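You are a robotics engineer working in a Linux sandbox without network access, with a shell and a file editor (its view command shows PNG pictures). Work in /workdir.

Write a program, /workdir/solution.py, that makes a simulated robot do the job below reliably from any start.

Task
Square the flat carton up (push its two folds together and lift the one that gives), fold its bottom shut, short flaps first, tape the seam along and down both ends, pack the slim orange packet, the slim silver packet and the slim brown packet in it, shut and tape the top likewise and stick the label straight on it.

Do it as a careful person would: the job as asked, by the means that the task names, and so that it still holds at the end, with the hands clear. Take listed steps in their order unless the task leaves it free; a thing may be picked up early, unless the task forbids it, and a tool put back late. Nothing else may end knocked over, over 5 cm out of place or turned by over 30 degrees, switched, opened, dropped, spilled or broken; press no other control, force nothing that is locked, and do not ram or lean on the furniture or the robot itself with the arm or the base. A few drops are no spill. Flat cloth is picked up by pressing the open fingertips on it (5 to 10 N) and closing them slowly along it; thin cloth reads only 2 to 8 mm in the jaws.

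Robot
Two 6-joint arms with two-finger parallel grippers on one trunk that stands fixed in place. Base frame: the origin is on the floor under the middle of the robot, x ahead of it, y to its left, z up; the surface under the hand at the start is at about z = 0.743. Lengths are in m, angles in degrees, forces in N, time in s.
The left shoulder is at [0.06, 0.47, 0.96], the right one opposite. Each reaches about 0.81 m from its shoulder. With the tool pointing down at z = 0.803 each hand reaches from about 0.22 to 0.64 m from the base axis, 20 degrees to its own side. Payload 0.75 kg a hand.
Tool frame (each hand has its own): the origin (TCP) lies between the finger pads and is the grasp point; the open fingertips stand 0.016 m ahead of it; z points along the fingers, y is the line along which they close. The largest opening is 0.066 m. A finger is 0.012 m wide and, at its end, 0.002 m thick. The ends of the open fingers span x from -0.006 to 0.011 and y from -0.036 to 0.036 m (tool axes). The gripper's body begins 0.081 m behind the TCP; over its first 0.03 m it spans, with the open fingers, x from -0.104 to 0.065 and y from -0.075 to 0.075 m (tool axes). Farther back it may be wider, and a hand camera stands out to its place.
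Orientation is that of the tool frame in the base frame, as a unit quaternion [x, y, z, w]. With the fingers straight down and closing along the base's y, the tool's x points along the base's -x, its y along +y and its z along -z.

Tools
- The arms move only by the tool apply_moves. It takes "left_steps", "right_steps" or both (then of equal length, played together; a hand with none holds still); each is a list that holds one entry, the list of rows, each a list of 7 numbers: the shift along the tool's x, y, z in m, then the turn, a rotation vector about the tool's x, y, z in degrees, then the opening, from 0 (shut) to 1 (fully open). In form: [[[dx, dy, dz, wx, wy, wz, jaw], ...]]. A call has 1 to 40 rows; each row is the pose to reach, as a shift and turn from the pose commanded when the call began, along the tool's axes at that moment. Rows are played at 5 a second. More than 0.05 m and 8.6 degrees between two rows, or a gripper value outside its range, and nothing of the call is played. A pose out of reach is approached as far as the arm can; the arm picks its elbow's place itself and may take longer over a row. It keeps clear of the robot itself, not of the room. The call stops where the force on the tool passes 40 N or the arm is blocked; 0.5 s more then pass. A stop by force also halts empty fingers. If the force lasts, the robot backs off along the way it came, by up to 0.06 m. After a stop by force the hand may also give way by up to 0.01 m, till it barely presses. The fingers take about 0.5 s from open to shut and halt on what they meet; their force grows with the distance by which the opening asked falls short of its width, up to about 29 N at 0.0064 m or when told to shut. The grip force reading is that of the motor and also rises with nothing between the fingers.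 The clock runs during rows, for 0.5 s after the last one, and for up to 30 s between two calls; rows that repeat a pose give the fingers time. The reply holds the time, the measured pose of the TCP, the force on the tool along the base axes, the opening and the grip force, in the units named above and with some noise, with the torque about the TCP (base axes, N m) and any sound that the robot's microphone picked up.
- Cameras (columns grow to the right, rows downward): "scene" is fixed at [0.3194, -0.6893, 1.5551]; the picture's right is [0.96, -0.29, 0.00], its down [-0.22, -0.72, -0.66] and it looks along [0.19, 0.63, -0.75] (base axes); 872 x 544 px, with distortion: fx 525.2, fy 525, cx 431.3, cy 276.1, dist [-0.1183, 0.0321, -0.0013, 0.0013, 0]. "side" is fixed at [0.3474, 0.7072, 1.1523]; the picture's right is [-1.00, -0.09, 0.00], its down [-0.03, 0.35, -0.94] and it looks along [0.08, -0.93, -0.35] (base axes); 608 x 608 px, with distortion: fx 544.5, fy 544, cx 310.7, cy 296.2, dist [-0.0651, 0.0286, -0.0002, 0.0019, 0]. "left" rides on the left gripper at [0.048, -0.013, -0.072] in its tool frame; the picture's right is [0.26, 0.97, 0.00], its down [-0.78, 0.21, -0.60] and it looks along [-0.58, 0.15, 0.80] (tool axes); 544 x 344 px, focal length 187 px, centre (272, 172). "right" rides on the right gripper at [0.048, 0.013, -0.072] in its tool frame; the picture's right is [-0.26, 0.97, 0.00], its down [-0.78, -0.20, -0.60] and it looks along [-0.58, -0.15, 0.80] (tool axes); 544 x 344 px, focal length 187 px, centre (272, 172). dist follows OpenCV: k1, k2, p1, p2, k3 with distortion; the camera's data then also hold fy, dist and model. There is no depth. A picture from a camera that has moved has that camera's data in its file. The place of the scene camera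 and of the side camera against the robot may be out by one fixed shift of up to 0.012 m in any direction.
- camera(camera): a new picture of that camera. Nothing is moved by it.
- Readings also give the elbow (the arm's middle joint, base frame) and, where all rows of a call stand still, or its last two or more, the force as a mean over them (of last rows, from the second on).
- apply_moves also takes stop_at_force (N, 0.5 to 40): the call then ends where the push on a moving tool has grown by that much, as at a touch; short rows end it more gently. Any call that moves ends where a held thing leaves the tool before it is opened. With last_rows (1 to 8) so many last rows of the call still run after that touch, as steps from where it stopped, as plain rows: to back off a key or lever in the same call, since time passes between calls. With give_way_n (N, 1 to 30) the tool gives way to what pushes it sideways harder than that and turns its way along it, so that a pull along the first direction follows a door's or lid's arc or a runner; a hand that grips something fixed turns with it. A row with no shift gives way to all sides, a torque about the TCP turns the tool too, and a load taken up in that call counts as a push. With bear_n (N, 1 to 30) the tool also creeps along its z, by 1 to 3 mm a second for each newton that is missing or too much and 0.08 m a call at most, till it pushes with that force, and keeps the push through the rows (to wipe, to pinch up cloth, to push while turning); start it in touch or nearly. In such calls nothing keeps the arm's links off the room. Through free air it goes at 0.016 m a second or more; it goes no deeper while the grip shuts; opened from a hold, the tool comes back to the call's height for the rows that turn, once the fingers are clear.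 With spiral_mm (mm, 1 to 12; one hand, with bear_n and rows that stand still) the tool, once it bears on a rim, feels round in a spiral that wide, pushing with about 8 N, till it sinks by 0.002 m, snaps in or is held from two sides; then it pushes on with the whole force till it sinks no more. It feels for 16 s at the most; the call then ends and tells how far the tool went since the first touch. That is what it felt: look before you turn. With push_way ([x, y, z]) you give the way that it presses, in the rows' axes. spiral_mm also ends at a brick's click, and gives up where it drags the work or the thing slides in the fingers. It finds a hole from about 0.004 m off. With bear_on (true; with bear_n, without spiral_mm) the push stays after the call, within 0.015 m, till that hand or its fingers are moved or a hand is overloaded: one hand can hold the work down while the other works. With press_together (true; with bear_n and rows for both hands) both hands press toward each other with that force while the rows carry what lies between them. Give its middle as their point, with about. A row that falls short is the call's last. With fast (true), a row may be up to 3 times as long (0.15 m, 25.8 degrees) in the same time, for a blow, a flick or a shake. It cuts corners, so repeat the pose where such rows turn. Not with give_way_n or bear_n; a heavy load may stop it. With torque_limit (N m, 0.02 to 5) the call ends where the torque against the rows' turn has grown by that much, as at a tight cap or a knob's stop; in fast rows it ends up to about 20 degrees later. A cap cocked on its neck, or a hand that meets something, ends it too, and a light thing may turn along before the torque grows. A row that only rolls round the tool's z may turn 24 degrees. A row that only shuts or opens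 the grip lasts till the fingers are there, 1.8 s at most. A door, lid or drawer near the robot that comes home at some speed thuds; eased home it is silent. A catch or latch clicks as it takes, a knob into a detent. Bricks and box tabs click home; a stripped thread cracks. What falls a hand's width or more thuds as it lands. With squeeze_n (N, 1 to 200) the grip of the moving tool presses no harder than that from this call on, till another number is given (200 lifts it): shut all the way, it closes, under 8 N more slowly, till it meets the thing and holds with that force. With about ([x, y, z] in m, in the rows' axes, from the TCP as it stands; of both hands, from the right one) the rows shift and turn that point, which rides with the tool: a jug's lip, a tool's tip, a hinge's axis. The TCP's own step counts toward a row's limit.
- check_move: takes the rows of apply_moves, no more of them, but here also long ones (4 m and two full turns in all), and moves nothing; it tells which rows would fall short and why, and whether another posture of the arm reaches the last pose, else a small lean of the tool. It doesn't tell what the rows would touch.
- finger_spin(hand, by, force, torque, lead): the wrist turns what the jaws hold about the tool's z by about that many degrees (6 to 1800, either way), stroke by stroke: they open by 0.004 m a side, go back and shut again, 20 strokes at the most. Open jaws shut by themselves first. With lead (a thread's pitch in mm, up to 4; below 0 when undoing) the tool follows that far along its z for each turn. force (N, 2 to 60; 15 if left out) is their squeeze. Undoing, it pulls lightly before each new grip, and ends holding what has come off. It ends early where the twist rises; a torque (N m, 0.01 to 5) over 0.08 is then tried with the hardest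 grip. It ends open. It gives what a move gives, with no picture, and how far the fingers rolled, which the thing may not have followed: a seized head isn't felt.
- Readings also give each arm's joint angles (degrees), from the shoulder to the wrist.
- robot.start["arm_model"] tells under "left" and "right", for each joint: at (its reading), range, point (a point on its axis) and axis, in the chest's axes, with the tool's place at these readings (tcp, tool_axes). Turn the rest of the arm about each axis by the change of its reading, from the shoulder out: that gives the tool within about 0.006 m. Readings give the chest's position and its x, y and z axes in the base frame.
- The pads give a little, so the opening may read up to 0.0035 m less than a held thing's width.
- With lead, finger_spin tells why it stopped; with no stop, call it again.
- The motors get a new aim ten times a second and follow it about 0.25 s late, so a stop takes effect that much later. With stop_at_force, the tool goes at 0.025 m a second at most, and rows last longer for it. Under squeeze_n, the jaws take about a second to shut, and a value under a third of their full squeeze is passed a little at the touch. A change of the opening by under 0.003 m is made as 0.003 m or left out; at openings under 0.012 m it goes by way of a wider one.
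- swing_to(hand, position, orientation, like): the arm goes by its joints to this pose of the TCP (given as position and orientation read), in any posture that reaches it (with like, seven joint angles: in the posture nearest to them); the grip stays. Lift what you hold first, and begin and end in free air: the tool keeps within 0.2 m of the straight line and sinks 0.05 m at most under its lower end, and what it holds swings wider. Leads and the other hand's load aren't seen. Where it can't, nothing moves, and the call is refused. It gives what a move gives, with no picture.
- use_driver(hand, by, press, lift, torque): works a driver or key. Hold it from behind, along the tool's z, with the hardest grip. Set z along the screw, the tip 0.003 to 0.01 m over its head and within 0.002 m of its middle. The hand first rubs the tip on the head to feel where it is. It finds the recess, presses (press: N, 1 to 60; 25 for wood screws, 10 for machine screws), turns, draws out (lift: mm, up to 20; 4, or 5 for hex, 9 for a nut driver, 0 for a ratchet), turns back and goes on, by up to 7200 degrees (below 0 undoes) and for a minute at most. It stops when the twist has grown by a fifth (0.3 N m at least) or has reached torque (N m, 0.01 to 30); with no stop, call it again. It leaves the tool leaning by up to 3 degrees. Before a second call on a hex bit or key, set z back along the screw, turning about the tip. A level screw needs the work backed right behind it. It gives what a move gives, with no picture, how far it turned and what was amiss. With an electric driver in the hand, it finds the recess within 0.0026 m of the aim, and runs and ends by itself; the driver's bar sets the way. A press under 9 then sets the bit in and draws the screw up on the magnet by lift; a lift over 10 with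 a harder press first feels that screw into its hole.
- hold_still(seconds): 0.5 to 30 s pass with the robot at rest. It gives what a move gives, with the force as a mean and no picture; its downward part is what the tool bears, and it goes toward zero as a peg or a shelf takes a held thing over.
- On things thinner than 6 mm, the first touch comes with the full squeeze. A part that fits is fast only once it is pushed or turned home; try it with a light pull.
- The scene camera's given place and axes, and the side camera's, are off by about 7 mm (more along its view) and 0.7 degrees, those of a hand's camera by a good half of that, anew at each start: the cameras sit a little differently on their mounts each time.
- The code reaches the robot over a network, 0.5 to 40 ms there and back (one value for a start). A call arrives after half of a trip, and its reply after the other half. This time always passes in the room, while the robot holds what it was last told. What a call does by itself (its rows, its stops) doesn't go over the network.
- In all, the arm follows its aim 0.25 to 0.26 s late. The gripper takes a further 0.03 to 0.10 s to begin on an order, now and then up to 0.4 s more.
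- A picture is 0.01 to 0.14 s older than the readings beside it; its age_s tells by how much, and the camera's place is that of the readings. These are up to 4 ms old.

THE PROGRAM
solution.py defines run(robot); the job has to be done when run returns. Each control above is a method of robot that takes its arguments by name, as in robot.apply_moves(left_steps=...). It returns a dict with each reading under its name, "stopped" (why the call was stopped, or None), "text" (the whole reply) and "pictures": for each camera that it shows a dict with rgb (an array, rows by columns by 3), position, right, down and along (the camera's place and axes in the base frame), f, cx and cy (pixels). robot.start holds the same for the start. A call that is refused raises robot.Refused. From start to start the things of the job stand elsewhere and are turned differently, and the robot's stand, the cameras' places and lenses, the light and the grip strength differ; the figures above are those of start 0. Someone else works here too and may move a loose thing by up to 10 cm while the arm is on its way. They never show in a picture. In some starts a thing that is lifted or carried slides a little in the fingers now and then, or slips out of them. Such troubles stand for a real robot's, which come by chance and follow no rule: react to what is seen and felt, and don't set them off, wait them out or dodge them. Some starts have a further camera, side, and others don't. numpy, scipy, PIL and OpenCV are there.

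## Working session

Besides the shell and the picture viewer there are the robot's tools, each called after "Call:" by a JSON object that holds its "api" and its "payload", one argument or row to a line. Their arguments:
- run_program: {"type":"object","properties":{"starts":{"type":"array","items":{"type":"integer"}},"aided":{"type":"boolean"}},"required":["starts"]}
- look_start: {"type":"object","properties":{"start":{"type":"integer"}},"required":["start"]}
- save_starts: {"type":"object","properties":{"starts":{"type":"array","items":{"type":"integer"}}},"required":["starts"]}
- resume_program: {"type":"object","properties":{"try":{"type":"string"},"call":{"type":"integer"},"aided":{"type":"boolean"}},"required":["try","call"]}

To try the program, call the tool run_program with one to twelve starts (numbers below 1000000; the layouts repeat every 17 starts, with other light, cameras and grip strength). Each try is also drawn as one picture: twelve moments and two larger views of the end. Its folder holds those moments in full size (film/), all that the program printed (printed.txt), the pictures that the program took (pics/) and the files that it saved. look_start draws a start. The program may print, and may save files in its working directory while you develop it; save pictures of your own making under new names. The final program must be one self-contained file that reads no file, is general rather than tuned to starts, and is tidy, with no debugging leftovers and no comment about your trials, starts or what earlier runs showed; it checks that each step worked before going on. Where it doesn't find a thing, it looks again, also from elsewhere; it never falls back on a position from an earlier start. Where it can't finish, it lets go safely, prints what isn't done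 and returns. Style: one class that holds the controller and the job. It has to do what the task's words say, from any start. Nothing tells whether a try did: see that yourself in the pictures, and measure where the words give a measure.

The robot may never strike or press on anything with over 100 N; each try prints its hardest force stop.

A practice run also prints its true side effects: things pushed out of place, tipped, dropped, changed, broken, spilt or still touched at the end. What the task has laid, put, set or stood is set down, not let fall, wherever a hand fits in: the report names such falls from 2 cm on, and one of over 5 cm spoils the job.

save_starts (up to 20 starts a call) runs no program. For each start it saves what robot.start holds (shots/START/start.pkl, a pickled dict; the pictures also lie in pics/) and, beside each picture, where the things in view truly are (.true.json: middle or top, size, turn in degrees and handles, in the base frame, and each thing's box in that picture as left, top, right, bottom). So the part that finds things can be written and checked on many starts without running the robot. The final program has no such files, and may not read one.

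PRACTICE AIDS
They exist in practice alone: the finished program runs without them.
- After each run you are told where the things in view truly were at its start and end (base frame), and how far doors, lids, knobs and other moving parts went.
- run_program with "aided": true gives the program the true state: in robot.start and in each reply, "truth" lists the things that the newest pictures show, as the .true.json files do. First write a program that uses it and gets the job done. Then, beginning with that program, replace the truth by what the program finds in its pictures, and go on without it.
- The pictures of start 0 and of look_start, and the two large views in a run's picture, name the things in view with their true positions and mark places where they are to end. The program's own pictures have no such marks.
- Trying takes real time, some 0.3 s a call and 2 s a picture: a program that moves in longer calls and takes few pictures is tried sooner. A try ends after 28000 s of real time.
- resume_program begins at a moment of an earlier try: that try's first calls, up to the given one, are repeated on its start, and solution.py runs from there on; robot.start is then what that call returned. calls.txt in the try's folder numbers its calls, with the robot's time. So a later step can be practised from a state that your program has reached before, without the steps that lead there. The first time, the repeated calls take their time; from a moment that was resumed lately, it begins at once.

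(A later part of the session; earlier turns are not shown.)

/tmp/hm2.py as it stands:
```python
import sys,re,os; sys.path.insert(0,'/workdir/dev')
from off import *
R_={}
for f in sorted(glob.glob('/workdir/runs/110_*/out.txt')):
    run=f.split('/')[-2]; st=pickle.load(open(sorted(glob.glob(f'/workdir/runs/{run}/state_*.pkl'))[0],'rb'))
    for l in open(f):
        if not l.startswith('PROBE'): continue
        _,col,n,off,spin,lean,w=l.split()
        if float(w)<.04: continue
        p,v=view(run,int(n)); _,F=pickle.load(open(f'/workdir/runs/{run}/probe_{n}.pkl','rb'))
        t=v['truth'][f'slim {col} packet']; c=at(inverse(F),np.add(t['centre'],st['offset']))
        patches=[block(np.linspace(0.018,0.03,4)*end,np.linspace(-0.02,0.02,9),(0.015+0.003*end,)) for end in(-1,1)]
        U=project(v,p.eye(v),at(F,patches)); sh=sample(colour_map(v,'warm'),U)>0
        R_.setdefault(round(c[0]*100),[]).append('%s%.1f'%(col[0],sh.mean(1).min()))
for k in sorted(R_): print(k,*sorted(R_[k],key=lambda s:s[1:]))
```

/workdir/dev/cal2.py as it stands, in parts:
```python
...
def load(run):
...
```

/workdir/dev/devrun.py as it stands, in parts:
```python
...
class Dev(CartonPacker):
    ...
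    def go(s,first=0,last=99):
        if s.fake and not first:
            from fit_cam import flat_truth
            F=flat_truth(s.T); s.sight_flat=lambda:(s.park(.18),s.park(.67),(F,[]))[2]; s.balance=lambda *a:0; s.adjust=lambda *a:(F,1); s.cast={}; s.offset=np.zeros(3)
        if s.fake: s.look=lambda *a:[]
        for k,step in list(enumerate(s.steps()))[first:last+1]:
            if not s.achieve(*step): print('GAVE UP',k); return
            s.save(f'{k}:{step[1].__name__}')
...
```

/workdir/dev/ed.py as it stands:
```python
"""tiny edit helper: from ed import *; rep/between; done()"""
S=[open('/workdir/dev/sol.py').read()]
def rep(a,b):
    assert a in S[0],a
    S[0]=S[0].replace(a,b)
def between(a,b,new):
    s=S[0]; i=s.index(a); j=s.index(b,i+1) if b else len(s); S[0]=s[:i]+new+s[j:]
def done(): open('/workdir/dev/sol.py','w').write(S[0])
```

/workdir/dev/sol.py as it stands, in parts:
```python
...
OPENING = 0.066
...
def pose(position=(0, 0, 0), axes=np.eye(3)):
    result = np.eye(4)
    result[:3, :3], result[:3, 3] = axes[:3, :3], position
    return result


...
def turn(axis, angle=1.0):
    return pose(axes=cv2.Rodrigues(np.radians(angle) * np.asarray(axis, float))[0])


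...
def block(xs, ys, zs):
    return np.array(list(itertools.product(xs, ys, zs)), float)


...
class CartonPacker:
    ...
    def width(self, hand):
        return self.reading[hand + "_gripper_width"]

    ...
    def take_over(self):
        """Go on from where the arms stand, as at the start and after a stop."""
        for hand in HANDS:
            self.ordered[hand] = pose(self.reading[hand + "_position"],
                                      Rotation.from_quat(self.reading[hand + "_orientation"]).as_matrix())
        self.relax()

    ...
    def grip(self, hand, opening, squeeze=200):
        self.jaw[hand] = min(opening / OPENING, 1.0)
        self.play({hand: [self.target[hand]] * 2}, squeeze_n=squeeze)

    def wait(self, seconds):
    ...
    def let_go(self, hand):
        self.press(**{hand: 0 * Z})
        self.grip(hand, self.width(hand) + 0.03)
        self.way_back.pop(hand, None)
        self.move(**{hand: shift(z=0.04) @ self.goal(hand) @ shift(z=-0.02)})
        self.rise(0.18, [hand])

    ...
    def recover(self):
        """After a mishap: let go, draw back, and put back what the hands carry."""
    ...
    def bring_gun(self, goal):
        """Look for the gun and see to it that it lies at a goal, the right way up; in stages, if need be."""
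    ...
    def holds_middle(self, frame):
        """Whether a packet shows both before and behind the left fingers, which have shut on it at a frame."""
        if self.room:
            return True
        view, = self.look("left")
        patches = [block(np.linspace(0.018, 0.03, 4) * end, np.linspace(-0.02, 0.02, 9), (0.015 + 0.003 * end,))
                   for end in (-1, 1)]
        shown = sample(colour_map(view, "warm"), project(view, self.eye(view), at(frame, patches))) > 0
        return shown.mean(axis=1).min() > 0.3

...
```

```bash
cd /workdir/dev; cat > e_tmp.py <<'E'
from ed import *
rep("""        patches = [block(np.linspace(0.018, 0.03, 4) * end, np.linspace(-0.02, 0.02, 9), (0.015 + 0.003 * end,))
                   for end in (-1, 1)]
""","""        patches = [block(np.linspace(x, x + 0.012, 4), np.linspace(-0.02, 0.02, 9), (z,))
                   for x, z in ((-0.03, 0.012), (0.028, 0.018))]
""")
rep("shown.mean(axis=1).min() > 0.3","shown.mean(axis=1).min() > 0.6")
rep("""        self.jaw[hand] = min(opening / OPENING, 1.0)
""","""        self.jaw[hand] = min(opening / OPENING, 1.0)
        self.way_back.pop(hand, None)
""")
rep("""        self.grip(hand, self.width(hand) + 0.03)
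        self.way_back.pop(hand, None)
""","""        self.grip(hand, self.width(hand) + 0.03)
""")
done()
E
./py e_tmp.py; for f in /tmp/hm.py /tmp/hm2.py; do sed -i 's/patches=\[.*/patches=[block(np.linspace(x,x+.012,4),np.linspace(-0.02,0.02,9),(z,)) for x,z in((-.03,.012),(.028,.018))]/' $f; done; ./py /tmp/hm2.py; ./py /tmp/hm.py | sed 's/.*dz//' | tr '\n' ' '
cat > exp.py <<'E'
from devrun import *
def run(robot):
    s=Dev(robot,('113_start122',143)); s.way_back={}; s.jaw={'left':s.width('left')/.066,'right':1.0}
    s.gun_home=pose((.5,-.47,s.table+.023),turn(Z,20)); s.flaps_up=0
    s.take_over(); s.recover(); s.tries=1
    s.bring_gun(s.gun_ready); s.bring_gun(s.gun_ready); print('done')
E
cat > /tmp/t.py <<'E'
import pickle
d=pickle.load(open('/workdir/runs/113_start122/state_143.pkl','rb')); print(d['box'],d['flaps_up'])
E
./py /tmp/t.py
```

```text
-6 o0.0 o0.0 b0.0 s0.0
-5 o0.0 s0.0 b0.0 s0.0 o0.0 o0.0 o0.0 s0.0 o0.0 s0.0 o0.0 s0.1 o0.2 s0.3 o0.3 o0.3 s0.7 s0.8 b1.0
-4 s0.8
-3 s0.5
-1 s0.8 s0.8 o1.0 o1.0 o1.0
0 s0.3 s0.4 s0.6 s0.8 s0.8 s0.9 s0.9 b0.9 s0.9 b1.0 s1.0 o1.0 b1.0 o1.0 o1.0 o1.0 o1.0 o1.0 o1.0 o1.0
2 o1.0 o1.0
3 s0.3 s0.4 s0.6 s0.7 s0.7 s0.9 s0.9 s0.9 b0.9 s0.9 o1.0 b1.0 o1.0 o1.0 b1.0 o1.0 o1.0 o1.0 o1.0 o1.0 o1.0
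4 s0.6
5 o0.5 o0.7 o0.7 o0.7 b0.7
6 s0.0 b0.0 s0.0 o0.0 s0.1 s0.1 s0.2 s0.2 o0.2 s0.3 s0.4 b0.4 o0.4 s0.4 o0.6 o0.6 o0.7 o1.0
7 s0.4
 -1 [1. 1.]  2 [0.92 1.  ]  1 [1. 1.]  1 [1. 1.]  -1 [0.89 1.  ]  -0 [1. 1.]  -0 [1. 1.]  -1 [1. 1.]  -2 [1. 1.]  1 [1. 1.]  -2 [0.83 0.92]  -2 [1. 1.]  -2 [1. 1.]  -1 [0.83 0.89]  -0 [1. 1.]  -0 [1. 1.]  1 [0.97 0.92]  -1 [1. 1.]  -2 [1. 1.]  -1 [0.92 1.  ]  0 [1. 1.]  -2 [1. 1.]  0 [0.94 1.  ]  -1 [1. 1.]  -1 [1. 1.]  -2 [0. 1.]  -1 [0.89 1.  ]  -1 [1.   0.94]  -2 [1. 1.]  -0 [1. 1.]  -1 [1. 1.] [[ 0.89393602  0.44819459  0.          0.42576475]
 [-0.44819459  0.89393602  0.         -0.0972253 ]
 [ 0.          0.          1.          0.87192729]
 [ 0.          0.          0.          1.        ]] 4
```

Call:
{"api": "resume_program", "payload": {
  "try": "113_start122",
  "call": 299,
  "aided": true
}}

```text
start 122: the program ran to its end; ended at 625 s after 54 calls; force stops 0; side effects: none; picture: runs/114_start122/film.png
truly, at the start (base frame, m): flat carton middle [0.449, -0.103, 0.737], turned -105.0 degrees; slim orange packet middle [0.306, 0.143, 0.746], turned -88.0 degrees; flat carton inside top [0.406, -0.091, 0.823], turned -105.0 degrees; slim silver packet middle [0.39, 0.204, 0.746], turned -87.0 degrees; slim brown packet middle [0.5, 0.156, 0.746], turned -91.0 degrees; label middle [0.591, 0.145, 0.81], turned -94.0 degrees; flat carton left bottom flap middle [0.371, -0.045, 0.744], turned to 0.0 degrees (shut 90.0, open 0.0); flat carton front bottom flap middle [0.358, -0.078, 0.737], turned to 0.0 degrees (shut 90.0, open 0.0); flat carton left wall middle [0.458, -0.069, 0.744], turned to 2.0 degrees (shut 90.0, open 0.0); flat carton back bottom flap middle [0.314, -0.242, 0.747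], turned to 0.0 degrees (shut 90.0, open 0.0); flat carton left top flap middle [0.545, -0.093, 0.744], turned to 0.0 degrees (shut 90.0, open 0.0); flat carton back wall middle [0.404, -0.267, 0.747], turned to 178.0 degrees (shut 90.0, open 0.0); flat carton front top flap middle [0.54, -0.128, 0.737], turned to 0.0 degrees (shut 90.0, open 0.0); flat carton right bottom flap middle [0.308, -0.277, 0.74], turned to -0.0 degrees (shut 90.0, open 0.0); label feeder middle [0.617, 0.143, 0.772], turned -94.0 degrees; flat carton right wall middle [0.395, -0.301, 0.74], turned to 2.0 degrees (shut 90.0, open 0.0)
truly, at the end (base frame, m): flat carton middle [0.474, -0.034, 0.871], turned 151.0 degrees; slim orange packet middle [0.306, 0.143, 0.746], turned -88.0 degrees; flat carton inside top [0.431, -0.11, 0.916], turned 151.0 degrees; slim silver packet middle [0.39, 0.204, 0.746], turned -87.0 degrees; slim brown packet middle [0.5, 0.156, 0.746], turned -91.0 degrees; label middle [0.591, 0.145, 0.81], turned -94.0 degrees; red tape gun middle [0.461, -0.419, 0.764], turned 54.0 degrees; flat carton front bottom flap middle [0.457, -0.064, 0.948], turned to 53.4 degrees (shut 90.0, open 0.0); flat carton right bottom flap middle [0.359, -0.071, 0.918], turned to 90.3 degrees (shut 90.0, open 0.0); flat carton right wall middle [0.322, -0.048, 0.871], turned to 87.7 degrees (shut 90.0, open 0.0); block holder middle [0.485, -0.769, 0.745], turned 3.0 degrees; flat carton back wall middle [0.383, -0.182, 0.871], turned to 92.3 degrees (shut 90.0, open 0.0); flat carton back bottom flap middle [0.4, -0.152, 0.948], turned to 53.4 degrees (shut 90.0, open 0.0); flat carton left bottom flap middle [0.497, -0.146, 0.918], turned to 90.0 degrees (shut 90.0, open 0.0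); flat carton left wall middle [0.534, -0.168, 0.871], turned to 87.7 degrees (shut 90.0, open 0.0); label feeder middle [0.617, 0.143, 0.772], turned -94.0 degrees
truly, parts that move: flat carton left bottom flap turns from 90 (shut) to 0 (open) degrees: 0 at the start, 0 to 148.3 on the way, 90 at the end; flat carton front bottom flap turns from 90 (shut) to 0 (open) degrees: 0 at the start, 0 to 90.3 on the way, 53.4 at the end; flat carton left wall turns from 90 (shut) to 0 (open) degrees: 2 at the start, 2 to 135 on the way, 87.7 at the end; flat carton back bottom flap turns from 90 (shut) to 0 (open) degrees: 0 at the start, -0.2 to 90.3 on the way, 53.4 at the end; flat carton left top flap turns from 90 (shut) to 0 (open) degrees: 0 at the start, 0 to 0 on the way, 0 at the end; flat carton back wall turns from 90 (shut) to 0 (open) degrees: 178 at the start, 45 to 178 on the way, 92.3 at the end; flat carton front top flap turns from 90 (shut) to 0 (open) degrees: 0 at the start, -0.8 to 4.9 on the way, 1 at the end; flat carton right bottom flap turns from 90 (shut) to 0 (open) degrees: -0 at the start, -0 to 148.9 on the way, 90.3 at the end
```

```bash
cd /workdir/dev; cut -c1-150 ../runs/114_start122/out.txt; cat > exp.py <<'E'
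from devrun import *
def run(robot): Dev(robot).go(0,3)
E
```

```text
  gun 161 moved 123 err 4,-22 -179.3 score 0.19,0.02,0.20,0.23 145 tilt 90
  > nudge_gun [10, 10] room 1.0 1.0
  gun 176 moved 120 err 2,-3 1.1 score 0.02,0.20,0.23,0.72 287 tilt 0
  > slide_gun [(0, 0, 0, 180), (0, 0, 0, 180)] room 1.0 1.0
  > slide_gun [(0, 0, 0, 180), (0, 0, 0, 180)] room 1.0 1.0
  gun 179 moved 1 err 1,-4 1.2 score 0.54 92 tilt 0
  gun 197 moved 116 err 1,-3 1.2 score 0.23,0.72,0.54,0.69 275 tilt 0
done
```

Call:
{"api": "run_program", "payload": {
  "starts": [123,121,119,122,65,46,47,95],
  "aided": true
}}

```text
start 123: the program ran to its end; ended at 309 s after 176 calls; force stops 0; side effects: none; picture: runs/115_start123/film.png
truly, at the start (base frame, m): flat carton middle [0.45, 0.083, 0.743], turned -66.0 degrees; slim orange packet middle [0.345, 0.296, 0.752], turned -87.0 degrees; flat carton inside top [0.409, 0.065, 0.829], turned -66.0 degrees; slim silver packet middle [0.426, 0.317, 0.752], turned -98.0 degrees; slim brown packet middle [0.549, 0.396, 0.752], turned 82.0 degrees; label middle [0.655, 0.356, 0.816], turned -78.0 degrees; flat carton front bottom flap middle [0.364, 0.045, 0.743], turned to 0.0 degrees (shut 90.0, open 0.0); flat carton left bottom flap middle [0.354, 0.079, 0.749], turned to 0.0 degrees (shut 90.0, open 0.0); flat carton back bottom flap middle [0.434, -0.11, 0.752], turned to 0.0 degrees (shut 90.0, open 0.0); flat carton left wall middle [0.436, 0.115, 0.749], turned to 2.0 degrees (shut 90.0, open 0.0); flat carton right bottom flap middle [0.452, -0.14, 0.746], turned to -0.0 degrees (shut 90.0, open 0.0); flat carton back wall middle [0.52, -0.072, 0.752], turned to 178.0 degrees (shut 90.0, open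 0.0); flat carton right wall middle [0.534, -0.104, 0.746], turned to 2.0 degrees (shut 90.0, open 0.0); flat carton left top flap middle [0.518, 0.152, 0.749], turned to 0.0 degrees (shut 90.0, open 0.0); flat carton front top flap middle [0.536, 0.122, 0.743], turned to 0.0 degrees (shut 90.0, open 0.0); flat carton back top flap middle [0.605, -0.033, 0.752], turned to 0.0 degrees (shut 90.0, open 0.0)
truly, at the end (base frame, m): flat carton middle [0.498, 0.017, 0.743], turned -64.0 degrees; slim orange packet middle [0.345, 0.296, 0.752], turned -87.0 degrees; flat carton inside top [0.458, -0.003, 0.829], turned -64.0 degrees; slim silver packet middle [0.426, 0.317, 0.752], turned -98.0 degrees; slim brown packet middle [0.549, 0.396, 0.752], turned 82.0 degrees; label middle [0.655, 0.356, 0.816], turned -78.0 degrees; flat carton left wall middle [0.445, 0.126, 0.83], turned to 89.6 degrees (shut 90.0, open 0.0); flat carton right bottom flap middle [0.471, -0.133, 0.829], turned to -0.2 degrees (shut 90.0, open 0.0); flat carton left bottom flap middle [0.364, 0.086, 0.83], turned to 0.2 degrees (shut 90.0, open 0.0); flat carton back bottom flap middle [0.414, -0.025, 0.916], turned to 0.0 degrees (shut 90.0, open 0.0); flat carton left top flap middle [0.526, 0.166, 0.83], turned to 0.0 degrees (shut 90.0, open 0.0); flat carton back wall middle [0.499, 0.016, 0.916], turned to 90.4 degrees (shut 90.0, open 0.0); flat carton right wall middle [0.552, -0.093, 0.829], turned to 89.6 degrees (shut 90.0, open 0.0); flat carton back top flap middle [0.583, 0.057, 0.916], turned to 0.0 degrees (shut 90.0, open 0.0); red tape gun middle [0.569, -0.317, 0.77], turned 5.0 degrees; flat carton front bottom flap middle [0.414, -0.024, 0.743], turned to 1.2 degrees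 (shut 90.0, open 0.0)
truly, parts that move: flat carton front bottom flap turns from 90 (shut) to 0 (open) degrees: 0 at the start, 0 to 1.2 on the way, 1.2 at the end; flat carton left bottom flap turns from 90 (shut) to 0 (open) degrees: 0 at the start, 0 to 0.2 on the way, 0.2 at the end; flat carton back bottom flap turns from 90 (shut) to 0 (open) degrees: 0 at the start, 0 to 0 on the way, 0 at the end; flat carton left wall turns from 90 (shut) to 0 (open) degrees: 2 at the start, 2 to 135 on the way, 89.6 at the end; flat carton right bottom flap turns from 90 (shut) to 0 (open) degrees: -0 at the start, -0.2 to -0 on the way, -0.2 at the end; flat carton back wall turns from 90 (shut) to 0 (open) degrees: 178 at the start, 45 to 178 on the way, 90.4 at the end; flat carton right wall turns from 90 (shut) to 0 (open) degrees: 2 at the start, 2 to 135 on the way, 89.6 at the end; flat carton left top flap turns from 90 (shut) to 0 (open) degrees: 0 at the start, 0 to 0 on the way, 0 at the end

start 121: the program ran to its end; ended at 329 s after 191 calls; force stops 0; side effects: none; picture: runs/115_start121/film.png
truly, at the start (base frame, m): flat carton middle [0.384, -0.075, 0.741], turned -68.0 degrees; slim orange packet middle [0.34, 0.137, 0.75], turned -22.0 degrees; flat carton inside top [0.343, -0.092, 0.827], turned -68.0 degrees; slim silver packet middle [0.35, 0.3, 0.75], turned 84.0 degrees; slim brown packet middle [0.492, 0.185, 0.75], turned 74.0 degrees; label middle [0.63, 0.228, 0.814], turned -118.0 degrees; flat carton left bottom flap middle [0.288, -0.077, 0.747], turned to 0.0 degrees (shut 90.0, open 0.0); flat carton front bottom flap middle [0.298, -0.111, 0.741], turned to 0.0 degrees (shut 90.0, open 0.0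); flat carton left wall middle [0.371, -0.043, 0.747], turned to 2.0 degrees (shut 90.0, open 0.0); label feeder middle [0.653, 0.215, 0.776], turned -118.0 degrees; flat carton left top flap middle [0.454, -0.009, 0.747], turned to 0.0 degrees (shut 90.0, open 0.0); flat carton front top flap middle [0.471, -0.04, 0.741], turned to 0.0 degrees (shut 90.0, open 0.0); flat carton back bottom flap middle [0.362, -0.268, 0.75], turned to 0.0 degrees (shut 90.0, open 0.0); flat carton back wall middle [0.449, -0.232, 0.75], turned to 178.0 degrees (shut 90.0, open 0.0); flat carton back top flap middle [0.536, -0.197, 0.75], turned to 0.0 degrees (shut 90.0, open 0.0)
truly, at the end (base frame, m): flat carton middle [0.402, -0.117, 0.741], turned -65.0 degrees; slim orange packet middle [0.34, 0.137, 0.75], turned -22.0 degrees; flat carton inside top [0.361, -0.136, 0.827], turned -65.0 degrees; slim silver packet middle [0.35, 0.3, 0.75], turned 84.0 degrees; slim brown packet middle [0.492, 0.185, 0.75], turned 74.0 degrees; label middle [0.63, 0.228, 0.814], turned -118.0 degrees; flat carton right bottom flap middle [0.374, -0.27, 0.827], turned to -0.1 degrees (shut 90.0, open 0.0); flat carton left top flap middle [0.434, 0.027, 0.827], turned to 0.1 degrees (shut 90.0, open 0.0); flat carton left wall middle [0.352, -0.011, 0.827], turned to 86.7 degrees (shut 90.0, open 0.0); flat carton back bottom flap middle [0.321, -0.165, 0.914], turned to 0.2 degrees (shut 90.0, open 0.0); flat carton right wall middle [0.455, -0.232, 0.827], turned to 86.7 degrees (shut 90.0, open 0.0); flat carton left bottom flap middle [0.271, -0.049, 0.827], turned to 0.1 degrees (shut 90.0, open 0.0); flat carton back wall middle [0.406, -0.126, 0.914], turned to 93.3 degrees (shut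 90.0, open 0.0); flat carton back top flap middle [0.491, -0.086, 0.914], turned to 0.2 degrees (shut 90.0, open 0.0); flat carton right top flap middle [0.537, -0.194, 0.827], turned to -0.0 degrees (shut 90.0, open 0.0); red tape gun middle [0.521, -0.494, 0.768], turned 13.0 degrees
truly, parts that move: flat carton left bottom flap turns from 90 (shut) to 0 (open) degrees: 0 at the start, 0 to 0.1 on the way, 0.1 at the end; flat carton front bottom flap turns from 90 (shut) to 0 (open) degrees: 0 at the start, 0 to 1.3 on the way, 1.2 at the end; flat carton left wall turns from 90 (shut) to 0 (open) degrees: 2 at the start, 2 to 135 on the way, 86.7 at the end; flat carton left top flap turns from 90 (shut) to 0 (open) degrees: 0 at the start, 0 to 0.1 on the way, 0.1 at the end; flat carton front top flap turns from 90 (shut) to 0 (open) degrees: 0 at the start, 0 to 0.4 on the way, 0.4 at the end; flat carton back bottom flap turns from 90 (shut) to 0 (open) degrees: 0 at the start, 0 to 0.2 on the way, 0.2 at the end; flat carton back wall turns from 90 (shut) to 0 (open) degrees: 178 at the start, 45 to 178 on the way, 93.3 at the end; flat carton back top flap turns from 90 (shut) to 0 (open) degrees: 0 at the start, 0 to 0.2 on the way, 0.2 at the end

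start 119: the program ran to its end; ended at 235 s after 129 calls; force stops 0; side effects: none; picture: runs/115_start119/film.png
truly, at the start (base frame, m): flat carton middle [0.492, -0.134, 0.736], turned -95.0 degrees; slim orange packet middle [0.389, 0.081, 0.746], turned -105.0 degrees; flat carton inside top [0.447, -0.13, 0.823], turned -95.0 degrees; slim silver packet middle [0.479, 0.113, 0.746], turned -95.0 degrees; slim brown packet middle [0.564, 0.106, 0.746], turned -97.0 degrees; label middle [0.655, 0.112, 0.81], turned -95.0 degrees; flat carton left bottom flap middle [0.405, -0.091, 0.743], turned to 0.0 degrees (shut 90.0, open 0.0); flat carton front bottom flap middle [0.398, -0.125, 0.736], turned to 0.0 degrees (shut 90.0, open 0.0); flat carton back bottom flap middle [0.383, -0.295, 0.746], turned to 0.0 degrees (shut 90.0, open 0.0); flat carton left wall middle [0.495, -0.099, 0.743], turned to 2.0 degrees (shut 90.0, open 0.0); flat carton right bottom flap middle [0.383, -0.33, 0.739], turned to -0.0 degrees (shut 90.0, open 0.0); flat carton back wall middle [0.476, -0.303, 0.746], turned to 178.0 degrees (shut 90.0, open 0.0); label feeder middle [0.68, 0.11, 0.772], turned -95.0 degrees; flat carton left top flap middle [0.584, -0.107, 0.743], turned to 0.0 degrees (shut 90.0, open 0.0); flat carton right wall middle [0.473, -0.338, 0.739], turned to 2.0 degrees (shut 90.0, open 0.0); flat carton front top flap middle [0.585, -0.142, 0.736], turned to 0.0 degrees (shut 90.0, open 0.0)
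truly, at the end (base frame, m): flat carton middle [0.482, -0.177, 0.736], turned -92.0 degrees; slim orange packet middle [0.389, 0.081, 0.746], turned -105.0 degrees; flat carton inside top [0.437, -0.175, 0.823], turned -92.0 degrees; slim silver packet middle [0.479, 0.113, 0.746], turned -95.0 degrees; slim brown packet middle [0.564, 0.106, 0.746], turned -97.0 degrees; label middle [0.655, 0.112, 0.81], turned -95.0 degrees; flat carton right bottom flap middle [0.387, -0.299, 0.823], turned to -0.0 degrees (shut 90.0, open 0.0); flat carton back bottom flap middle [0.388, -0.181, 0.91], turned to 0.0 degrees (shut 90.0, open 0.0); flat carton right wall middle [0.477, -0.303, 0.823], turned to 87.2 degrees (shut 90.0, open 0.0); flat carton back wall middle [0.482, -0.185, 0.91], turned to 92.8 degrees (shut 90.0, open 0.0); flat carton left bottom flap middle [0.397, -0.056, 0.823], turned to 0.0 degrees (shut 90.0, open 0.0); flat carton right top flap middle [0.567, -0.306, 0.823], turned to -0.0 degrees (shut 90.0, open 0.0); flat carton left wall middle [0.487, -0.059, 0.823], turned to 87.2 degrees (shut 90.0, open 0.0); flat carton back top flap middle [0.575, -0.189, 0.91], turned to 0.0 degrees (shut 90.0, open 0.0); red tape gun middle [0.467, -0.564, 0.763], turned 5.0 degrees; flat carton front bottom flap middle [0.388, -0.173, 0.737], turned to 1.3 degrees (shut 90.0, open 0.0)
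truly, parts that move: flat carton left bottom flap turns from 90 (shut) to 0 (open) degrees: 0 at the start, 0 to 0 on the way, 0 at the end; flat carton front bottom flap turns from 90 (shut) to 0 (open) degrees: 0 at the start, 0 to 1.3 on the way, 1.3 at the end; flat carton back bottom flap turns from 90 (shut) to 0 (open) degrees: 0 at the start, 0 to 0 on the way, 0 at the end; flat carton left wall turns from 90 (shut) to 0 (open) degrees: 2 at the start, 2 to 135 on the way, 87.2 at the end; flat carton right bottom flap turns from 90 (shut) to 0 (open) degrees: -0 at the start, -0 to -0 on the way, -0 at the end; flat carton back wall turns from 90 (shut) to 0 (open) degrees: 178 at the start, 45 to 178 on the way, 92.8 at the end; flat carton left top flap turns from 90 (shut) to 0 (open) degrees: 0 at the start, 0 to 0 on the way, 0 at the end; flat carton right wall turns from 90 (shut) to 0 (open) degrees: 2 at the start, 2 to 135 on the way, 87.2 at the end

start 122: the program ran to its end; ended at 224 s after 128 calls; force stops 0; side effects: none; picture: runs/115_start122/film.png
truly, at the start (base frame, m): flat carton middle [0.449, -0.103, 0.737], turned -105.0 degrees; slim orange packet middle [0.306, 0.143, 0.746], turned -88.0 degrees; flat carton inside top [0.406, -0.091, 0.823], turned -105.0 degrees; slim silver packet middle [0.39, 0.204, 0.746], turned -87.0 degrees; slim brown packet middle [0.5, 0.156, 0.746], turned -91.0 degrees; label middle [0.591, 0.145, 0.81], turned -94.0 degrees; flat carton left bottom flap middle [0.371, -0.045, 0.744], turned to 0.0 degrees (shut 90.0, open 0.0); flat carton front bottom flap middle [0.358, -0.078, 0.737], turned to 0.0 degrees (shut 90.0, open 0.0); flat carton left wall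 middle [0.458, -0.069, 0.744], turned to 2.0 degrees (shut 90.0, open 0.0); flat carton back bottom flap middle [0.314, -0.242, 0.747], turned to 0.0 degrees (shut 90.0, open 0.0); flat carton left top flap middle [0.545, -0.093, 0.744], turned to 0.0 degrees (shut 90.0, open 0.0); flat carton back wall middle [0.404, -0.267, 0.747], turned to 178.0 degrees (shut 90.0, open 0.0); flat carton front top flap middle [0.54, -0.128, 0.737], turned to 0.0 degrees (shut 90.0, open 0.0); flat carton right bottom flap middle [0.308, -0.277, 0.74], turned to -0.0 degrees (shut 90.0, open 0.0); label feeder middle [0.617, 0.143, 0.772], turned -94.0 degrees; flat carton right wall middle [0.395, -0.301, 0.74], turned to 2.0 degrees (shut 90.0, open 0.0)
truly, at the end (base frame, m): flat carton middle [0.44, -0.148, 0.737], turned -102.0 degrees; slim orange packet middle [0.306, 0.143, 0.746], turned -88.0 degrees; flat carton inside top [0.396, -0.139, 0.823], turned -102.0 degrees; slim silver packet middle [0.39, 0.204, 0.746], turned -87.0 degrees; slim brown packet middle [0.5, 0.156, 0.746], turned -91.0 degrees; label middle [0.591, 0.145, 0.81], turned -94.0 degrees; flat carton right wall middle [0.414, -0.27, 0.824], turned to 87.9 degrees (shut 90.0, open 0.0); flat carton right bottom flap middle [0.326, -0.252, 0.823], turned to -0.0 degrees (shut 90.0, open 0.0); flat carton left bottom flap middle [0.376, -0.013, 0.824], turned to 0.0 degrees (shut 90.0, open 0.0); flat carton right top flap middle [0.502, -0.289, 0.823], turned to -0.0 degrees (shut 90.0, open 0.0); flat carton back wall middle [0.438, -0.154, 0.91], turned to 92.1 degrees (shut 90.0, open 0.0); flat carton left wall middle [0.464, -0.032, 0.824], turned to 87.9 degrees (shut 90.0, open 0.0);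 flat carton back bottom flap middle [0.347, -0.135, 0.91], turned to 0.0 degrees (shut 90.0, open 0.0); flat carton back top flap middle [0.53, -0.174, 0.91], turned to 0.0 degrees (shut 90.0, open 0.0); flat carton left top flap middle [0.552, -0.051, 0.824], turned to 0.0 degrees (shut 90.0, open 0.0); red tape gun middle [0.518, -0.509, 0.764], turned -4.0 degrees
truly, parts that move: flat carton left bottom flap turns from 90 (shut) to 0 (open) degrees: 0 at the start, 0 to 0 on the way, 0 at the end; flat carton front bottom flap turns from 90 (shut) to 0 (open) degrees: 0 at the start, 0 to 1 on the way, 1 at the end; flat carton left wall turns from 90 (shut) to 0 (open) degrees: 2 at the start, 2 to 135 on the way, 87.9 at the end; flat carton back bottom flap turns from 90 (shut) to 0 (open) degrees: 0 at the start, 0 to 0 on the way, 0 at the end; flat carton left top flap turns from 90 (shut) to 0 (open) degrees: 0 at the start, 0 to 0 on the way, 0 at the end; flat carton back wall turns from 90 (shut) to 0 (open) degrees: 178 at the start, 45 to 178 on the way, 92.1 at the end; flat carton front top flap turns from 90 (shut) to 0 (open) degrees: 0 at the start, 0 to 0.2 on the way, 0.2 at the end; flat carton right bottom flap turns from 90 (shut) to 0 (open) degrees: -0 at the start, -0 to -0 on the way, -0 at the end

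start 65: the program ran to its end; ended at 239 s after 131 calls; force stops 0; side effects: none; picture: runs/115_start65/film.png
truly, at the start (base frame, m): flat carton middle [0.5, -0.123, 0.747], turned -98.0 degrees; slim orange packet middle [0.393, 0.112, 0.757], turned -93.0 degrees; flat carton inside top [0.456, -0.117, 0.834], turned -98.0 degrees; slim silver packet middle [0.487, 0.093, 0.757], turned 81.0 degrees; slim brown packet middle [0.564, 0.087, 0.757], turned -94.0 degrees; label middle [0.647, 0.071, 0.82], turned -93.0 degrees; flat carton left bottom flap middle [0.416, -0.076, 0.754], turned to 0.0 degrees (shut 90.0, open 0.0); flat carton front bottom flap middle [0.407, -0.11, 0.747], turned to 0.0 degrees (shut 90.0, open 0.0); flat carton left wall middle [0.505, -0.088, 0.754], turned to 2.0 degrees (shut 90.0, open 0.0); flat carton back bottom flap middle [0.383, -0.278, 0.757], turned to 0.0 degrees (shut 90.0, open 0.0); flat carton right bottom flap middle [0.383, -0.314, 0.75], turned to -0.0 degrees (shut 90.0, open 0.0); label feeder middle [0.673, 0.07, 0.783], turned -93.0 degrees; flat carton back wall middle [0.476, -0.291, 0.757], turned to 178.0 degrees (shut 90.0, open 0.0); flat carton left top flap middle [0.594, -0.101, 0.754], turned to 0.0 degrees (shut 90.0, open 0.0); flat carton right wall middle [0.472, -0.326, 0.75], turned to 2.0 degrees (shut 90.0, open 0.0)
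truly, at the end (base frame, m): flat carton middle [0.497, -0.169, 0.747], turned -97.0 degrees; slim orange packet middle [0.393, 0.112, 0.757], turned -93.0 degrees; flat carton inside top [0.453, -0.163, 0.834], turned -97.0 degrees; slim silver packet middle [0.49, 0.113, 0.757], turned 82.0 degrees; slim brown packet middle [0.564, 0.087, 0.757], turned -94.0 degrees; label middle [0.647, 0.071, 0.82], turned -93.0 degrees; flat carton right bottom flap middle [0.393, -0.281, 0.834], turned to -0.0 degrees (shut 90.0, open 0.0); flat carton right wall middle [0.482, -0.292, 0.834], turned to 88.3 degrees (shut 90.0, open 0.0); flat carton back bottom flap middle [0.404, -0.162, 0.92], turned to 0.0 degrees (shut 90.0, open 0.0); flat carton left bottom flap middle [0.423, -0.039, 0.834], turned to 0.0 degrees (shut 90.0, open 0.0); flat carton back wall middle [0.497, -0.173, 0.92], turned to 91.7 degrees (shut 90.0, open 0.0); flat carton right top flap middle [0.571, -0.303, 0.834], turned to -0.0 degrees (shut 90.0, open 0.0); flat carton left wall middle [0.512, -0.05, 0.834], turned to 88.3 degrees (shut 90.0, open 0.0); flat carton back top flap middle [0.59, -0.185, 0.921], turned to -1.2 degrees (shut 90.0, open 0.0); flat carton front bottom flap middle [0.404, -0.157, 0.748], turned to 1.3 degrees (shut 90.0, open 0.0); red tape gun middle [0.508, -0.583, 0.774], turned 3.0 degrees
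truly, parts that move: flat carton left bottom flap turns from 90 (shut) to 0 (open) degrees: 0 at the start, 0 to 0 on the way, 0 at the end; flat carton front bottom flap turns from 90 (shut) to 0 (open) degrees: 0 at the start, 0 to 1.3 on the way, 1.3 at the end; flat carton left wall turns from 90 (shut) to 0 (open) degrees: 2 at the start, 2 to 135 on the way, 88.3 at the end; flat carton back bottom flap turns from 90 (shut) to 0 (open) degrees: 0 at the start, 0 to 0 on the way, 0 at the end; flat carton right bottom flap turns from 90 (shut) to 0 (open) degrees: -0 at the start, -0 to -0 on the way, -0 at the end; flat carton back wall turns from 90 (shut) to 0 (open) degrees: 178 at the start, 45 to 178 on the way, 91.7 at the end; flat carton left top flap turns from 90 (shut) to 0 (open) degrees: 0 at the start, 0 to 0 on the way, 0 at the end; flat carton right wall turns from 90 (shut) to 0 (open) degrees: 2 at the start, 2 to 135 on the way, 88.3 at the end

start 46: the program ran to its end; ended at 288 s after 150 calls; force stops 0; side effects: none; picture: runs/115_start46/film.png
truly, at the start (base frame, m): flat carton middle [0.444, -0.039, 0.747], turned -61.0 degrees; slim orange packet middle [0.37, 0.209, 0.757], turned -81.0 degrees; flat carton inside top [0.405, -0.061, 0.834], turned -61.0 degrees; slim silver packet middle [0.45, 0.22, 0.757], turned -82.0 degrees; slim brown packet middle [0.545, 0.214, 0.757], turned -92.0 degrees; label middle [0.644, 0.226, 0.821], turned -93.0 degrees; flat carton left bottom flap middle [0.349, -0.052, 0.754], turned to 0.0 degrees (shut 90.0, open 0.0); flat carton front bottom flap middle [0.362, -0.085, 0.747], turned to 0.0 degrees (shut 90.0, open 0.0); flat carton left wall middle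 [0.427, -0.008, 0.754], turned to 2.0 degrees (shut 90.0, open 0.0); flat carton back bottom flap middle [0.445, -0.233, 0.757], turned to 0.0 degrees (shut 90.0, open 0.0); flat carton left top flap middle [0.506, 0.036, 0.754], turned to 0.0 degrees (shut 90.0, open 0.0); flat carton back wall middle [0.527, -0.187, 0.757], turned to 178.0 degrees (shut 90.0, open 0.0); flat carton front top flap middle [0.526, 0.007, 0.747], turned to 0.0 degrees (shut 90.0, open 0.0); flat carton right bottom flap middle [0.466, -0.262, 0.75], turned to -0.0 degrees (shut 90.0, open 0.0); label feeder middle [0.67, 0.225, 0.783], turned -93.0 degrees; flat carton right wall middle [0.544, -0.218, 0.75], turned to 2.0 degrees (shut 90.0, open 0.0)
truly, at the end (base frame, m): flat carton middle [0.458, -0.089, 0.747], turned -52.0 degrees; slim orange packet middle [0.37, 0.209, 0.757], turned -81.0 degrees; flat carton inside top [0.422, -0.116, 0.834], turned -52.0 degrees; slim silver packet middle [0.45, 0.22, 0.757], turned -82.0 degrees; slim brown packet middle [0.545, 0.214, 0.757], turned -92.0 degrees; label middle [0.644, 0.226, 0.821], turned -93.0 degrees; flat carton left top flap middle [0.456, 0.061, 0.834], turned to 0.0 degrees (shut 90.0, open 0.0); flat carton left wall middle [0.385, 0.006, 0.834], turned to 88.1 degrees (shut 90.0, open 0.0); flat carton back bottom flap middle [0.386, -0.15, 0.921], turned to 0.0 degrees (shut 90.0, open 0.0); flat carton right bottom flap middle [0.462, -0.242, 0.834], turned to -0.0 degrees (shut 90.0, open 0.0); flat carton left bottom flap middle [0.314, -0.049, 0.834], turned to 0.1 degrees (shut 90.0, open 0.0); flat carton back top flap middle [0.535, -0.036, 0.921], turned to 0.0 degrees (shut 90.0, open 0.0); flat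 carton back wall middle [0.461, -0.093, 0.921], turned to 91.9 degrees (shut 90.0, open 0.0); flat carton right wall middle [0.533, -0.188, 0.834], turned to 88.1 degrees (shut 90.0, open 0.0); flat carton front bottom flap middle [0.383, -0.146, 0.748], turned to 1.2 degrees (shut 90.0, open 0.0); flat carton front top flap middle [0.532, -0.032, 0.748], turned to 0.3 degrees (shut 90.0, open 0.0)
truly, parts that move: flat carton left bottom flap turns from 90 (shut) to 0 (open) degrees: 0 at the start, 0 to 0.1 on the way, 0.1 at the end; flat carton front bottom flap turns from 90 (shut) to 0 (open) degrees: 0 at the start, 0 to 1.3 on the way, 1.2 at the end; flat carton left wall turns from 90 (shut) to 0 (open) degrees: 2 at the start, 2 to 135 on the way, 88.1 at the end; flat carton back bottom flap turns from 90 (shut) to 0 (open) degrees: 0 at the start, 0 to 0 on the way, 0 at the end; flat carton left top flap turns from 90 (shut) to 0 (open) degrees: 0 at the start, 0 to 0 on the way, 0 at the end; flat carton back wall turns from 90 (shut) to 0 (open) degrees: 178 at the start, 45 to 178 on the way, 91.9 at the end; flat carton front top flap turns from 90 (shut) to 0 (open) degrees: 0 at the start, 0 to 0.3 on the way, 0.3 at the end; flat carton right bottom flap turns from 90 (shut) to 0 (open) degrees: -0 at the start, -0 to -0 on the way, -0 at the end

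start 47: the program ran to its end; ended at 290 s after 162 calls; force stops 0; side effects: none; picture: runs/115_start47/film.png
truly, at the start (base frame, m): flat carton middle [0.467, -0.079, 0.733], turned -74.0 degrees; slim orange packet middle [0.31, 0.198, 0.743], turned -93.0 degrees; flat carton inside top [0.424, -0.091, 0.82], turned -74.0 degrees; slim silver packet middle [0.403, 0.145, 0.743], turned -92.0 degrees; slim brown packet middle [0.494, 0.213, 0.743], turned -88.0 degrees; label middle [0.63, 0.18, 0.807], turned -56.0 degrees; flat carton left bottom flap middle [0.371, -0.069, 0.74], turned to 0.0 degrees (shut 90.0, open 0.0); flat carton front bottom flap middle [0.377, -0.104, 0.733], turned to 0.0 degrees (shut 90.0, open 0.0); flat carton left wall middle [0.458, -0.045, 0.74], turned to 2.0 degrees (shut 90.0, open 0.0); flat carton back bottom flap middle [0.422, -0.268, 0.743], turned to 0.0 degrees (shut 90.0, open 0.0); flat carton left top flap middle [0.544, -0.021, 0.74], turned to 0.0 degrees (shut 90.0, open 0.0); flat carton front top flap middle [0.557, -0.054, 0.733], turned to 0.0 degrees (shut 90.0, open 0.0); flat carton right bottom flap middle [0.435, -0.301, 0.736], turned to -0.0 degrees (shut 90.0, open 0.0); flat carton back wall middle [0.512, -0.243, 0.743], turned to 178.0 degrees (shut 90.0, open 0.0); label feeder middle [0.651, 0.194, 0.769], turned -56.0 degrees; flat carton right wall middle [0.522, -0.277, 0.736], turned to 2.0 degrees (shut 90.0, open 0.0)
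truly, at the end (base frame, m): flat carton middle [0.483, -0.134, 0.733], turned -72.0 degrees; slim orange packet middle [0.31, 0.198, 0.743], turned -93.0 degrees; flat carton inside top [0.441, -0.148, 0.82], turned -72.0 degrees; slim silver packet middle [0.403, 0.145, 0.743], turned -92.0 degrees; slim brown packet middle [0.494, 0.213, 0.743], turned -88.0 degrees; label middle [0.63, 0.18, 0.807], turned -56.0 degrees; flat carton right bottom flap middle [0.437, -0.281, 0.82], turned to -0.0 degrees (shut 90.0, open 0.0); flat carton back bottom flap middle [0.396, -0.17, 0.907], turned to 0.0 degrees (shut 90.0, open 0.0); flat carton left wall middle [0.446, -0.022, 0.82], turned to 87.5 degrees (shut 90.0, open 0.0); flat carton left bottom flap middle [0.36, -0.05, 0.82], turned to 0.0 degrees (shut 90.0, open 0.0); flat carton right wall middle [0.522, -0.253, 0.82], turned to 87.5 degrees (shut 90.0, open 0.0); flat carton left top flap middle [0.531, 0.007, 0.82], turned to 0.0 degrees (shut 90.0, open 0.0); flat carton back wall middle [0.485, -0.141, 0.907], turned to 92.5 degrees (shut 90.0, open 0.0); red tape gun middle [0.533, -0.488, 0.761], turned 11.0 degrees; flat carton front bottom flap middle [0.394, -0.164, 0.734], turned to 1.2 degrees (shut 90.0, open 0.0); flat carton right top flap middle [0.608, -0.225, 0.82], turned to 0.0 degrees (shut 90.0, open 0.0)
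truly, parts that move: flat carton left bottom flap turns from 90 (shut) to 0 (open) degrees: 0 at the start, 0 to 0 on the way, 0 at the end; flat carton front bottom flap turns from 90 (shut) to 0 (open) degrees: 0 at the start, 0 to 1.3 on the way, 1.2 at the end; flat carton left wall turns from 90 (shut) to 0 (open) degrees: 2 at the start, 2 to 135 on the way, 87.5 at the end; flat carton back bottom flap turns from 90 (shut) to 0 (open) degrees: 0 at the start, 0 to 0 on the way, 0 at the end; flat carton left top flap turns from 90 (shut) to 0 (open) degrees: 0 at the start, 0 to 0 on the way, 0 at the end; flat carton front top flap turns from 90 (shut) to 0 (open) degrees: 0 at the start, 0 to 0.2 on the way, 0.2 at the end; flat carton right bottom flap turns from 90 (shut) to 0 (open) degrees: -0 at the start, -0 to -0 on the way, -0 at the end; flat carton back wall turns from 90 (shut) to 0 (open) degrees: 178 at the start, 45 to 178 on the way, 92.5 at the end

start 95: the program ran to its end; ended at 240 s after 129 calls; force stops 0; side effects: none; picture: runs/115_start95/film.png
truly, at the start (base frame, m): flat carton middle [0.363, -0.004, 0.735], turned -82.0 degrees; slim orange packet middle [0.249, 0.307, 0.745], turned 91.0 degrees; flat carton inside top [0.319, -0.01, 0.822], turned -82.0 degrees; slim silver packet middle [0.355, 0.239, 0.745], turned -92.0 degrees; slim brown packet middle [0.442, 0.243, 0.745], turned -85.0 degrees; label middle [0.538, 0.274, 0.809], turned -69.0 degrees; flat carton left bottom flap middle [0.269, 0.018, 0.742], turned to 0.0 degrees (shut 90.0, open 0.0); flat carton front bottom flap middle [0.27, -0.017, 0.735], turned to 0.0 degrees (shut 90.0, open 0.0); flat carton left wall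 middle [0.358, 0.031, 0.742], turned to 2.0 degrees (shut 90.0, open 0.0); label feeder middle [0.563, 0.283, 0.771], turned -69.0 degrees; flat carton back bottom flap middle [0.294, -0.186, 0.745], turned to 0.0 degrees (shut 90.0, open 0.0); flat carton left top flap middle [0.447, 0.043, 0.742], turned to 0.0 degrees (shut 90.0, open 0.0); flat carton back wall middle [0.387, -0.172, 0.745], turned to 178.0 degrees (shut 90.0, open 0.0); flat carton front top flap middle [0.456, 0.009, 0.735], turned to 0.0 degrees (shut 90.0, open 0.0); flat carton right bottom flap middle [0.303, -0.22, 0.738], turned to -0.0 degrees (shut 90.0, open 0.0); flat carton right wall middle [0.392, -0.207, 0.738], turned to 2.0 degrees (shut 90.0, open 0.0)
truly, at the end (base frame, m): flat carton middle [0.375, -0.05, 0.735], turned -80.0 degrees; slim orange packet middle [0.249, 0.307, 0.745], turned 91.0 degrees; flat carton inside top [0.331, -0.057, 0.822], turned -80.0 degrees; slim silver packet middle [0.355, 0.239, 0.745], turned -92.0 degrees; slim brown packet middle [0.442, 0.243, 0.745], turned -85.0 degrees; label middle [0.538, 0.274, 0.809], turned -69.0 degrees; flat carton left wall middle [0.355, 0.067, 0.822], turned to 87.4 degrees (shut 90.0, open 0.0); flat carton right bottom flap middle [0.308, -0.189, 0.822], turned to -0.0 degrees (shut 90.0, open 0.0); flat carton left top flap middle [0.444, 0.082, 0.822], turned to 0.0 degrees (shut 90.0, open 0.0); flat carton right wall middle [0.396, -0.174, 0.822], turned to 87.4 degrees (shut 90.0, open 0.0); flat carton left bottom flap middle [0.267, 0.051, 0.822], turned to 0.0 degrees (shut 90.0, open 0.0); flat carton right top flap middle [0.485, -0.158, 0.822], turned to -0.0 degrees (shut 90.0, open 0.0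); flat carton back bottom flap middle [0.284, -0.073, 0.909], turned to 0.0 degrees (shut 90.0, open 0.0); red tape gun middle [0.448, -0.409, 0.763], turned 2.0 degrees; flat carton back wall middle [0.376, -0.057, 0.909], turned to 92.6 degrees (shut 90.0, open 0.0); flat carton back top flap middle [0.469, -0.041, 0.909], turned to 0.0 degrees (shut 90.0, open 0.0)
truly, parts that move: flat carton left bottom flap turns from 90 (shut) to 0 (open) degrees: 0 at the start, 0 to 0 on the way, 0 at the end; flat carton front bottom flap turns from 90 (shut) to 0 (open) degrees: 0 at the start, 0 to 1.3 on the way, 1.3 at the end; flat carton left wall turns from 90 (shut) to 0 (open) degrees: 2 at the start, 2 to 135 on the way, 87.4 at the end; flat carton back bottom flap turns from 90 (shut) to 0 (open) degrees: 0 at the start, 0 to 0 on the way, 0 at the end; flat carton left top flap turns from 90 (shut) to 0 (open) degrees: 0 at the start, 0 to 0 on the way, 0 at the end; flat carton back wall turns from 90 (shut) to 0 (open) degrees: 178 at the start, 45 to 178 on the way, 92.6 at the end; flat carton front top flap turns from 90 (shut) to 0 (open) degrees: 0 at the start, 0 to 0.2 on the way, 0.2 at the end; flat carton right bottom flap turns from 90 (shut) to 0 (open) degrees: -0 at the start, -0 to -0 on the way, -0 at the end
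```

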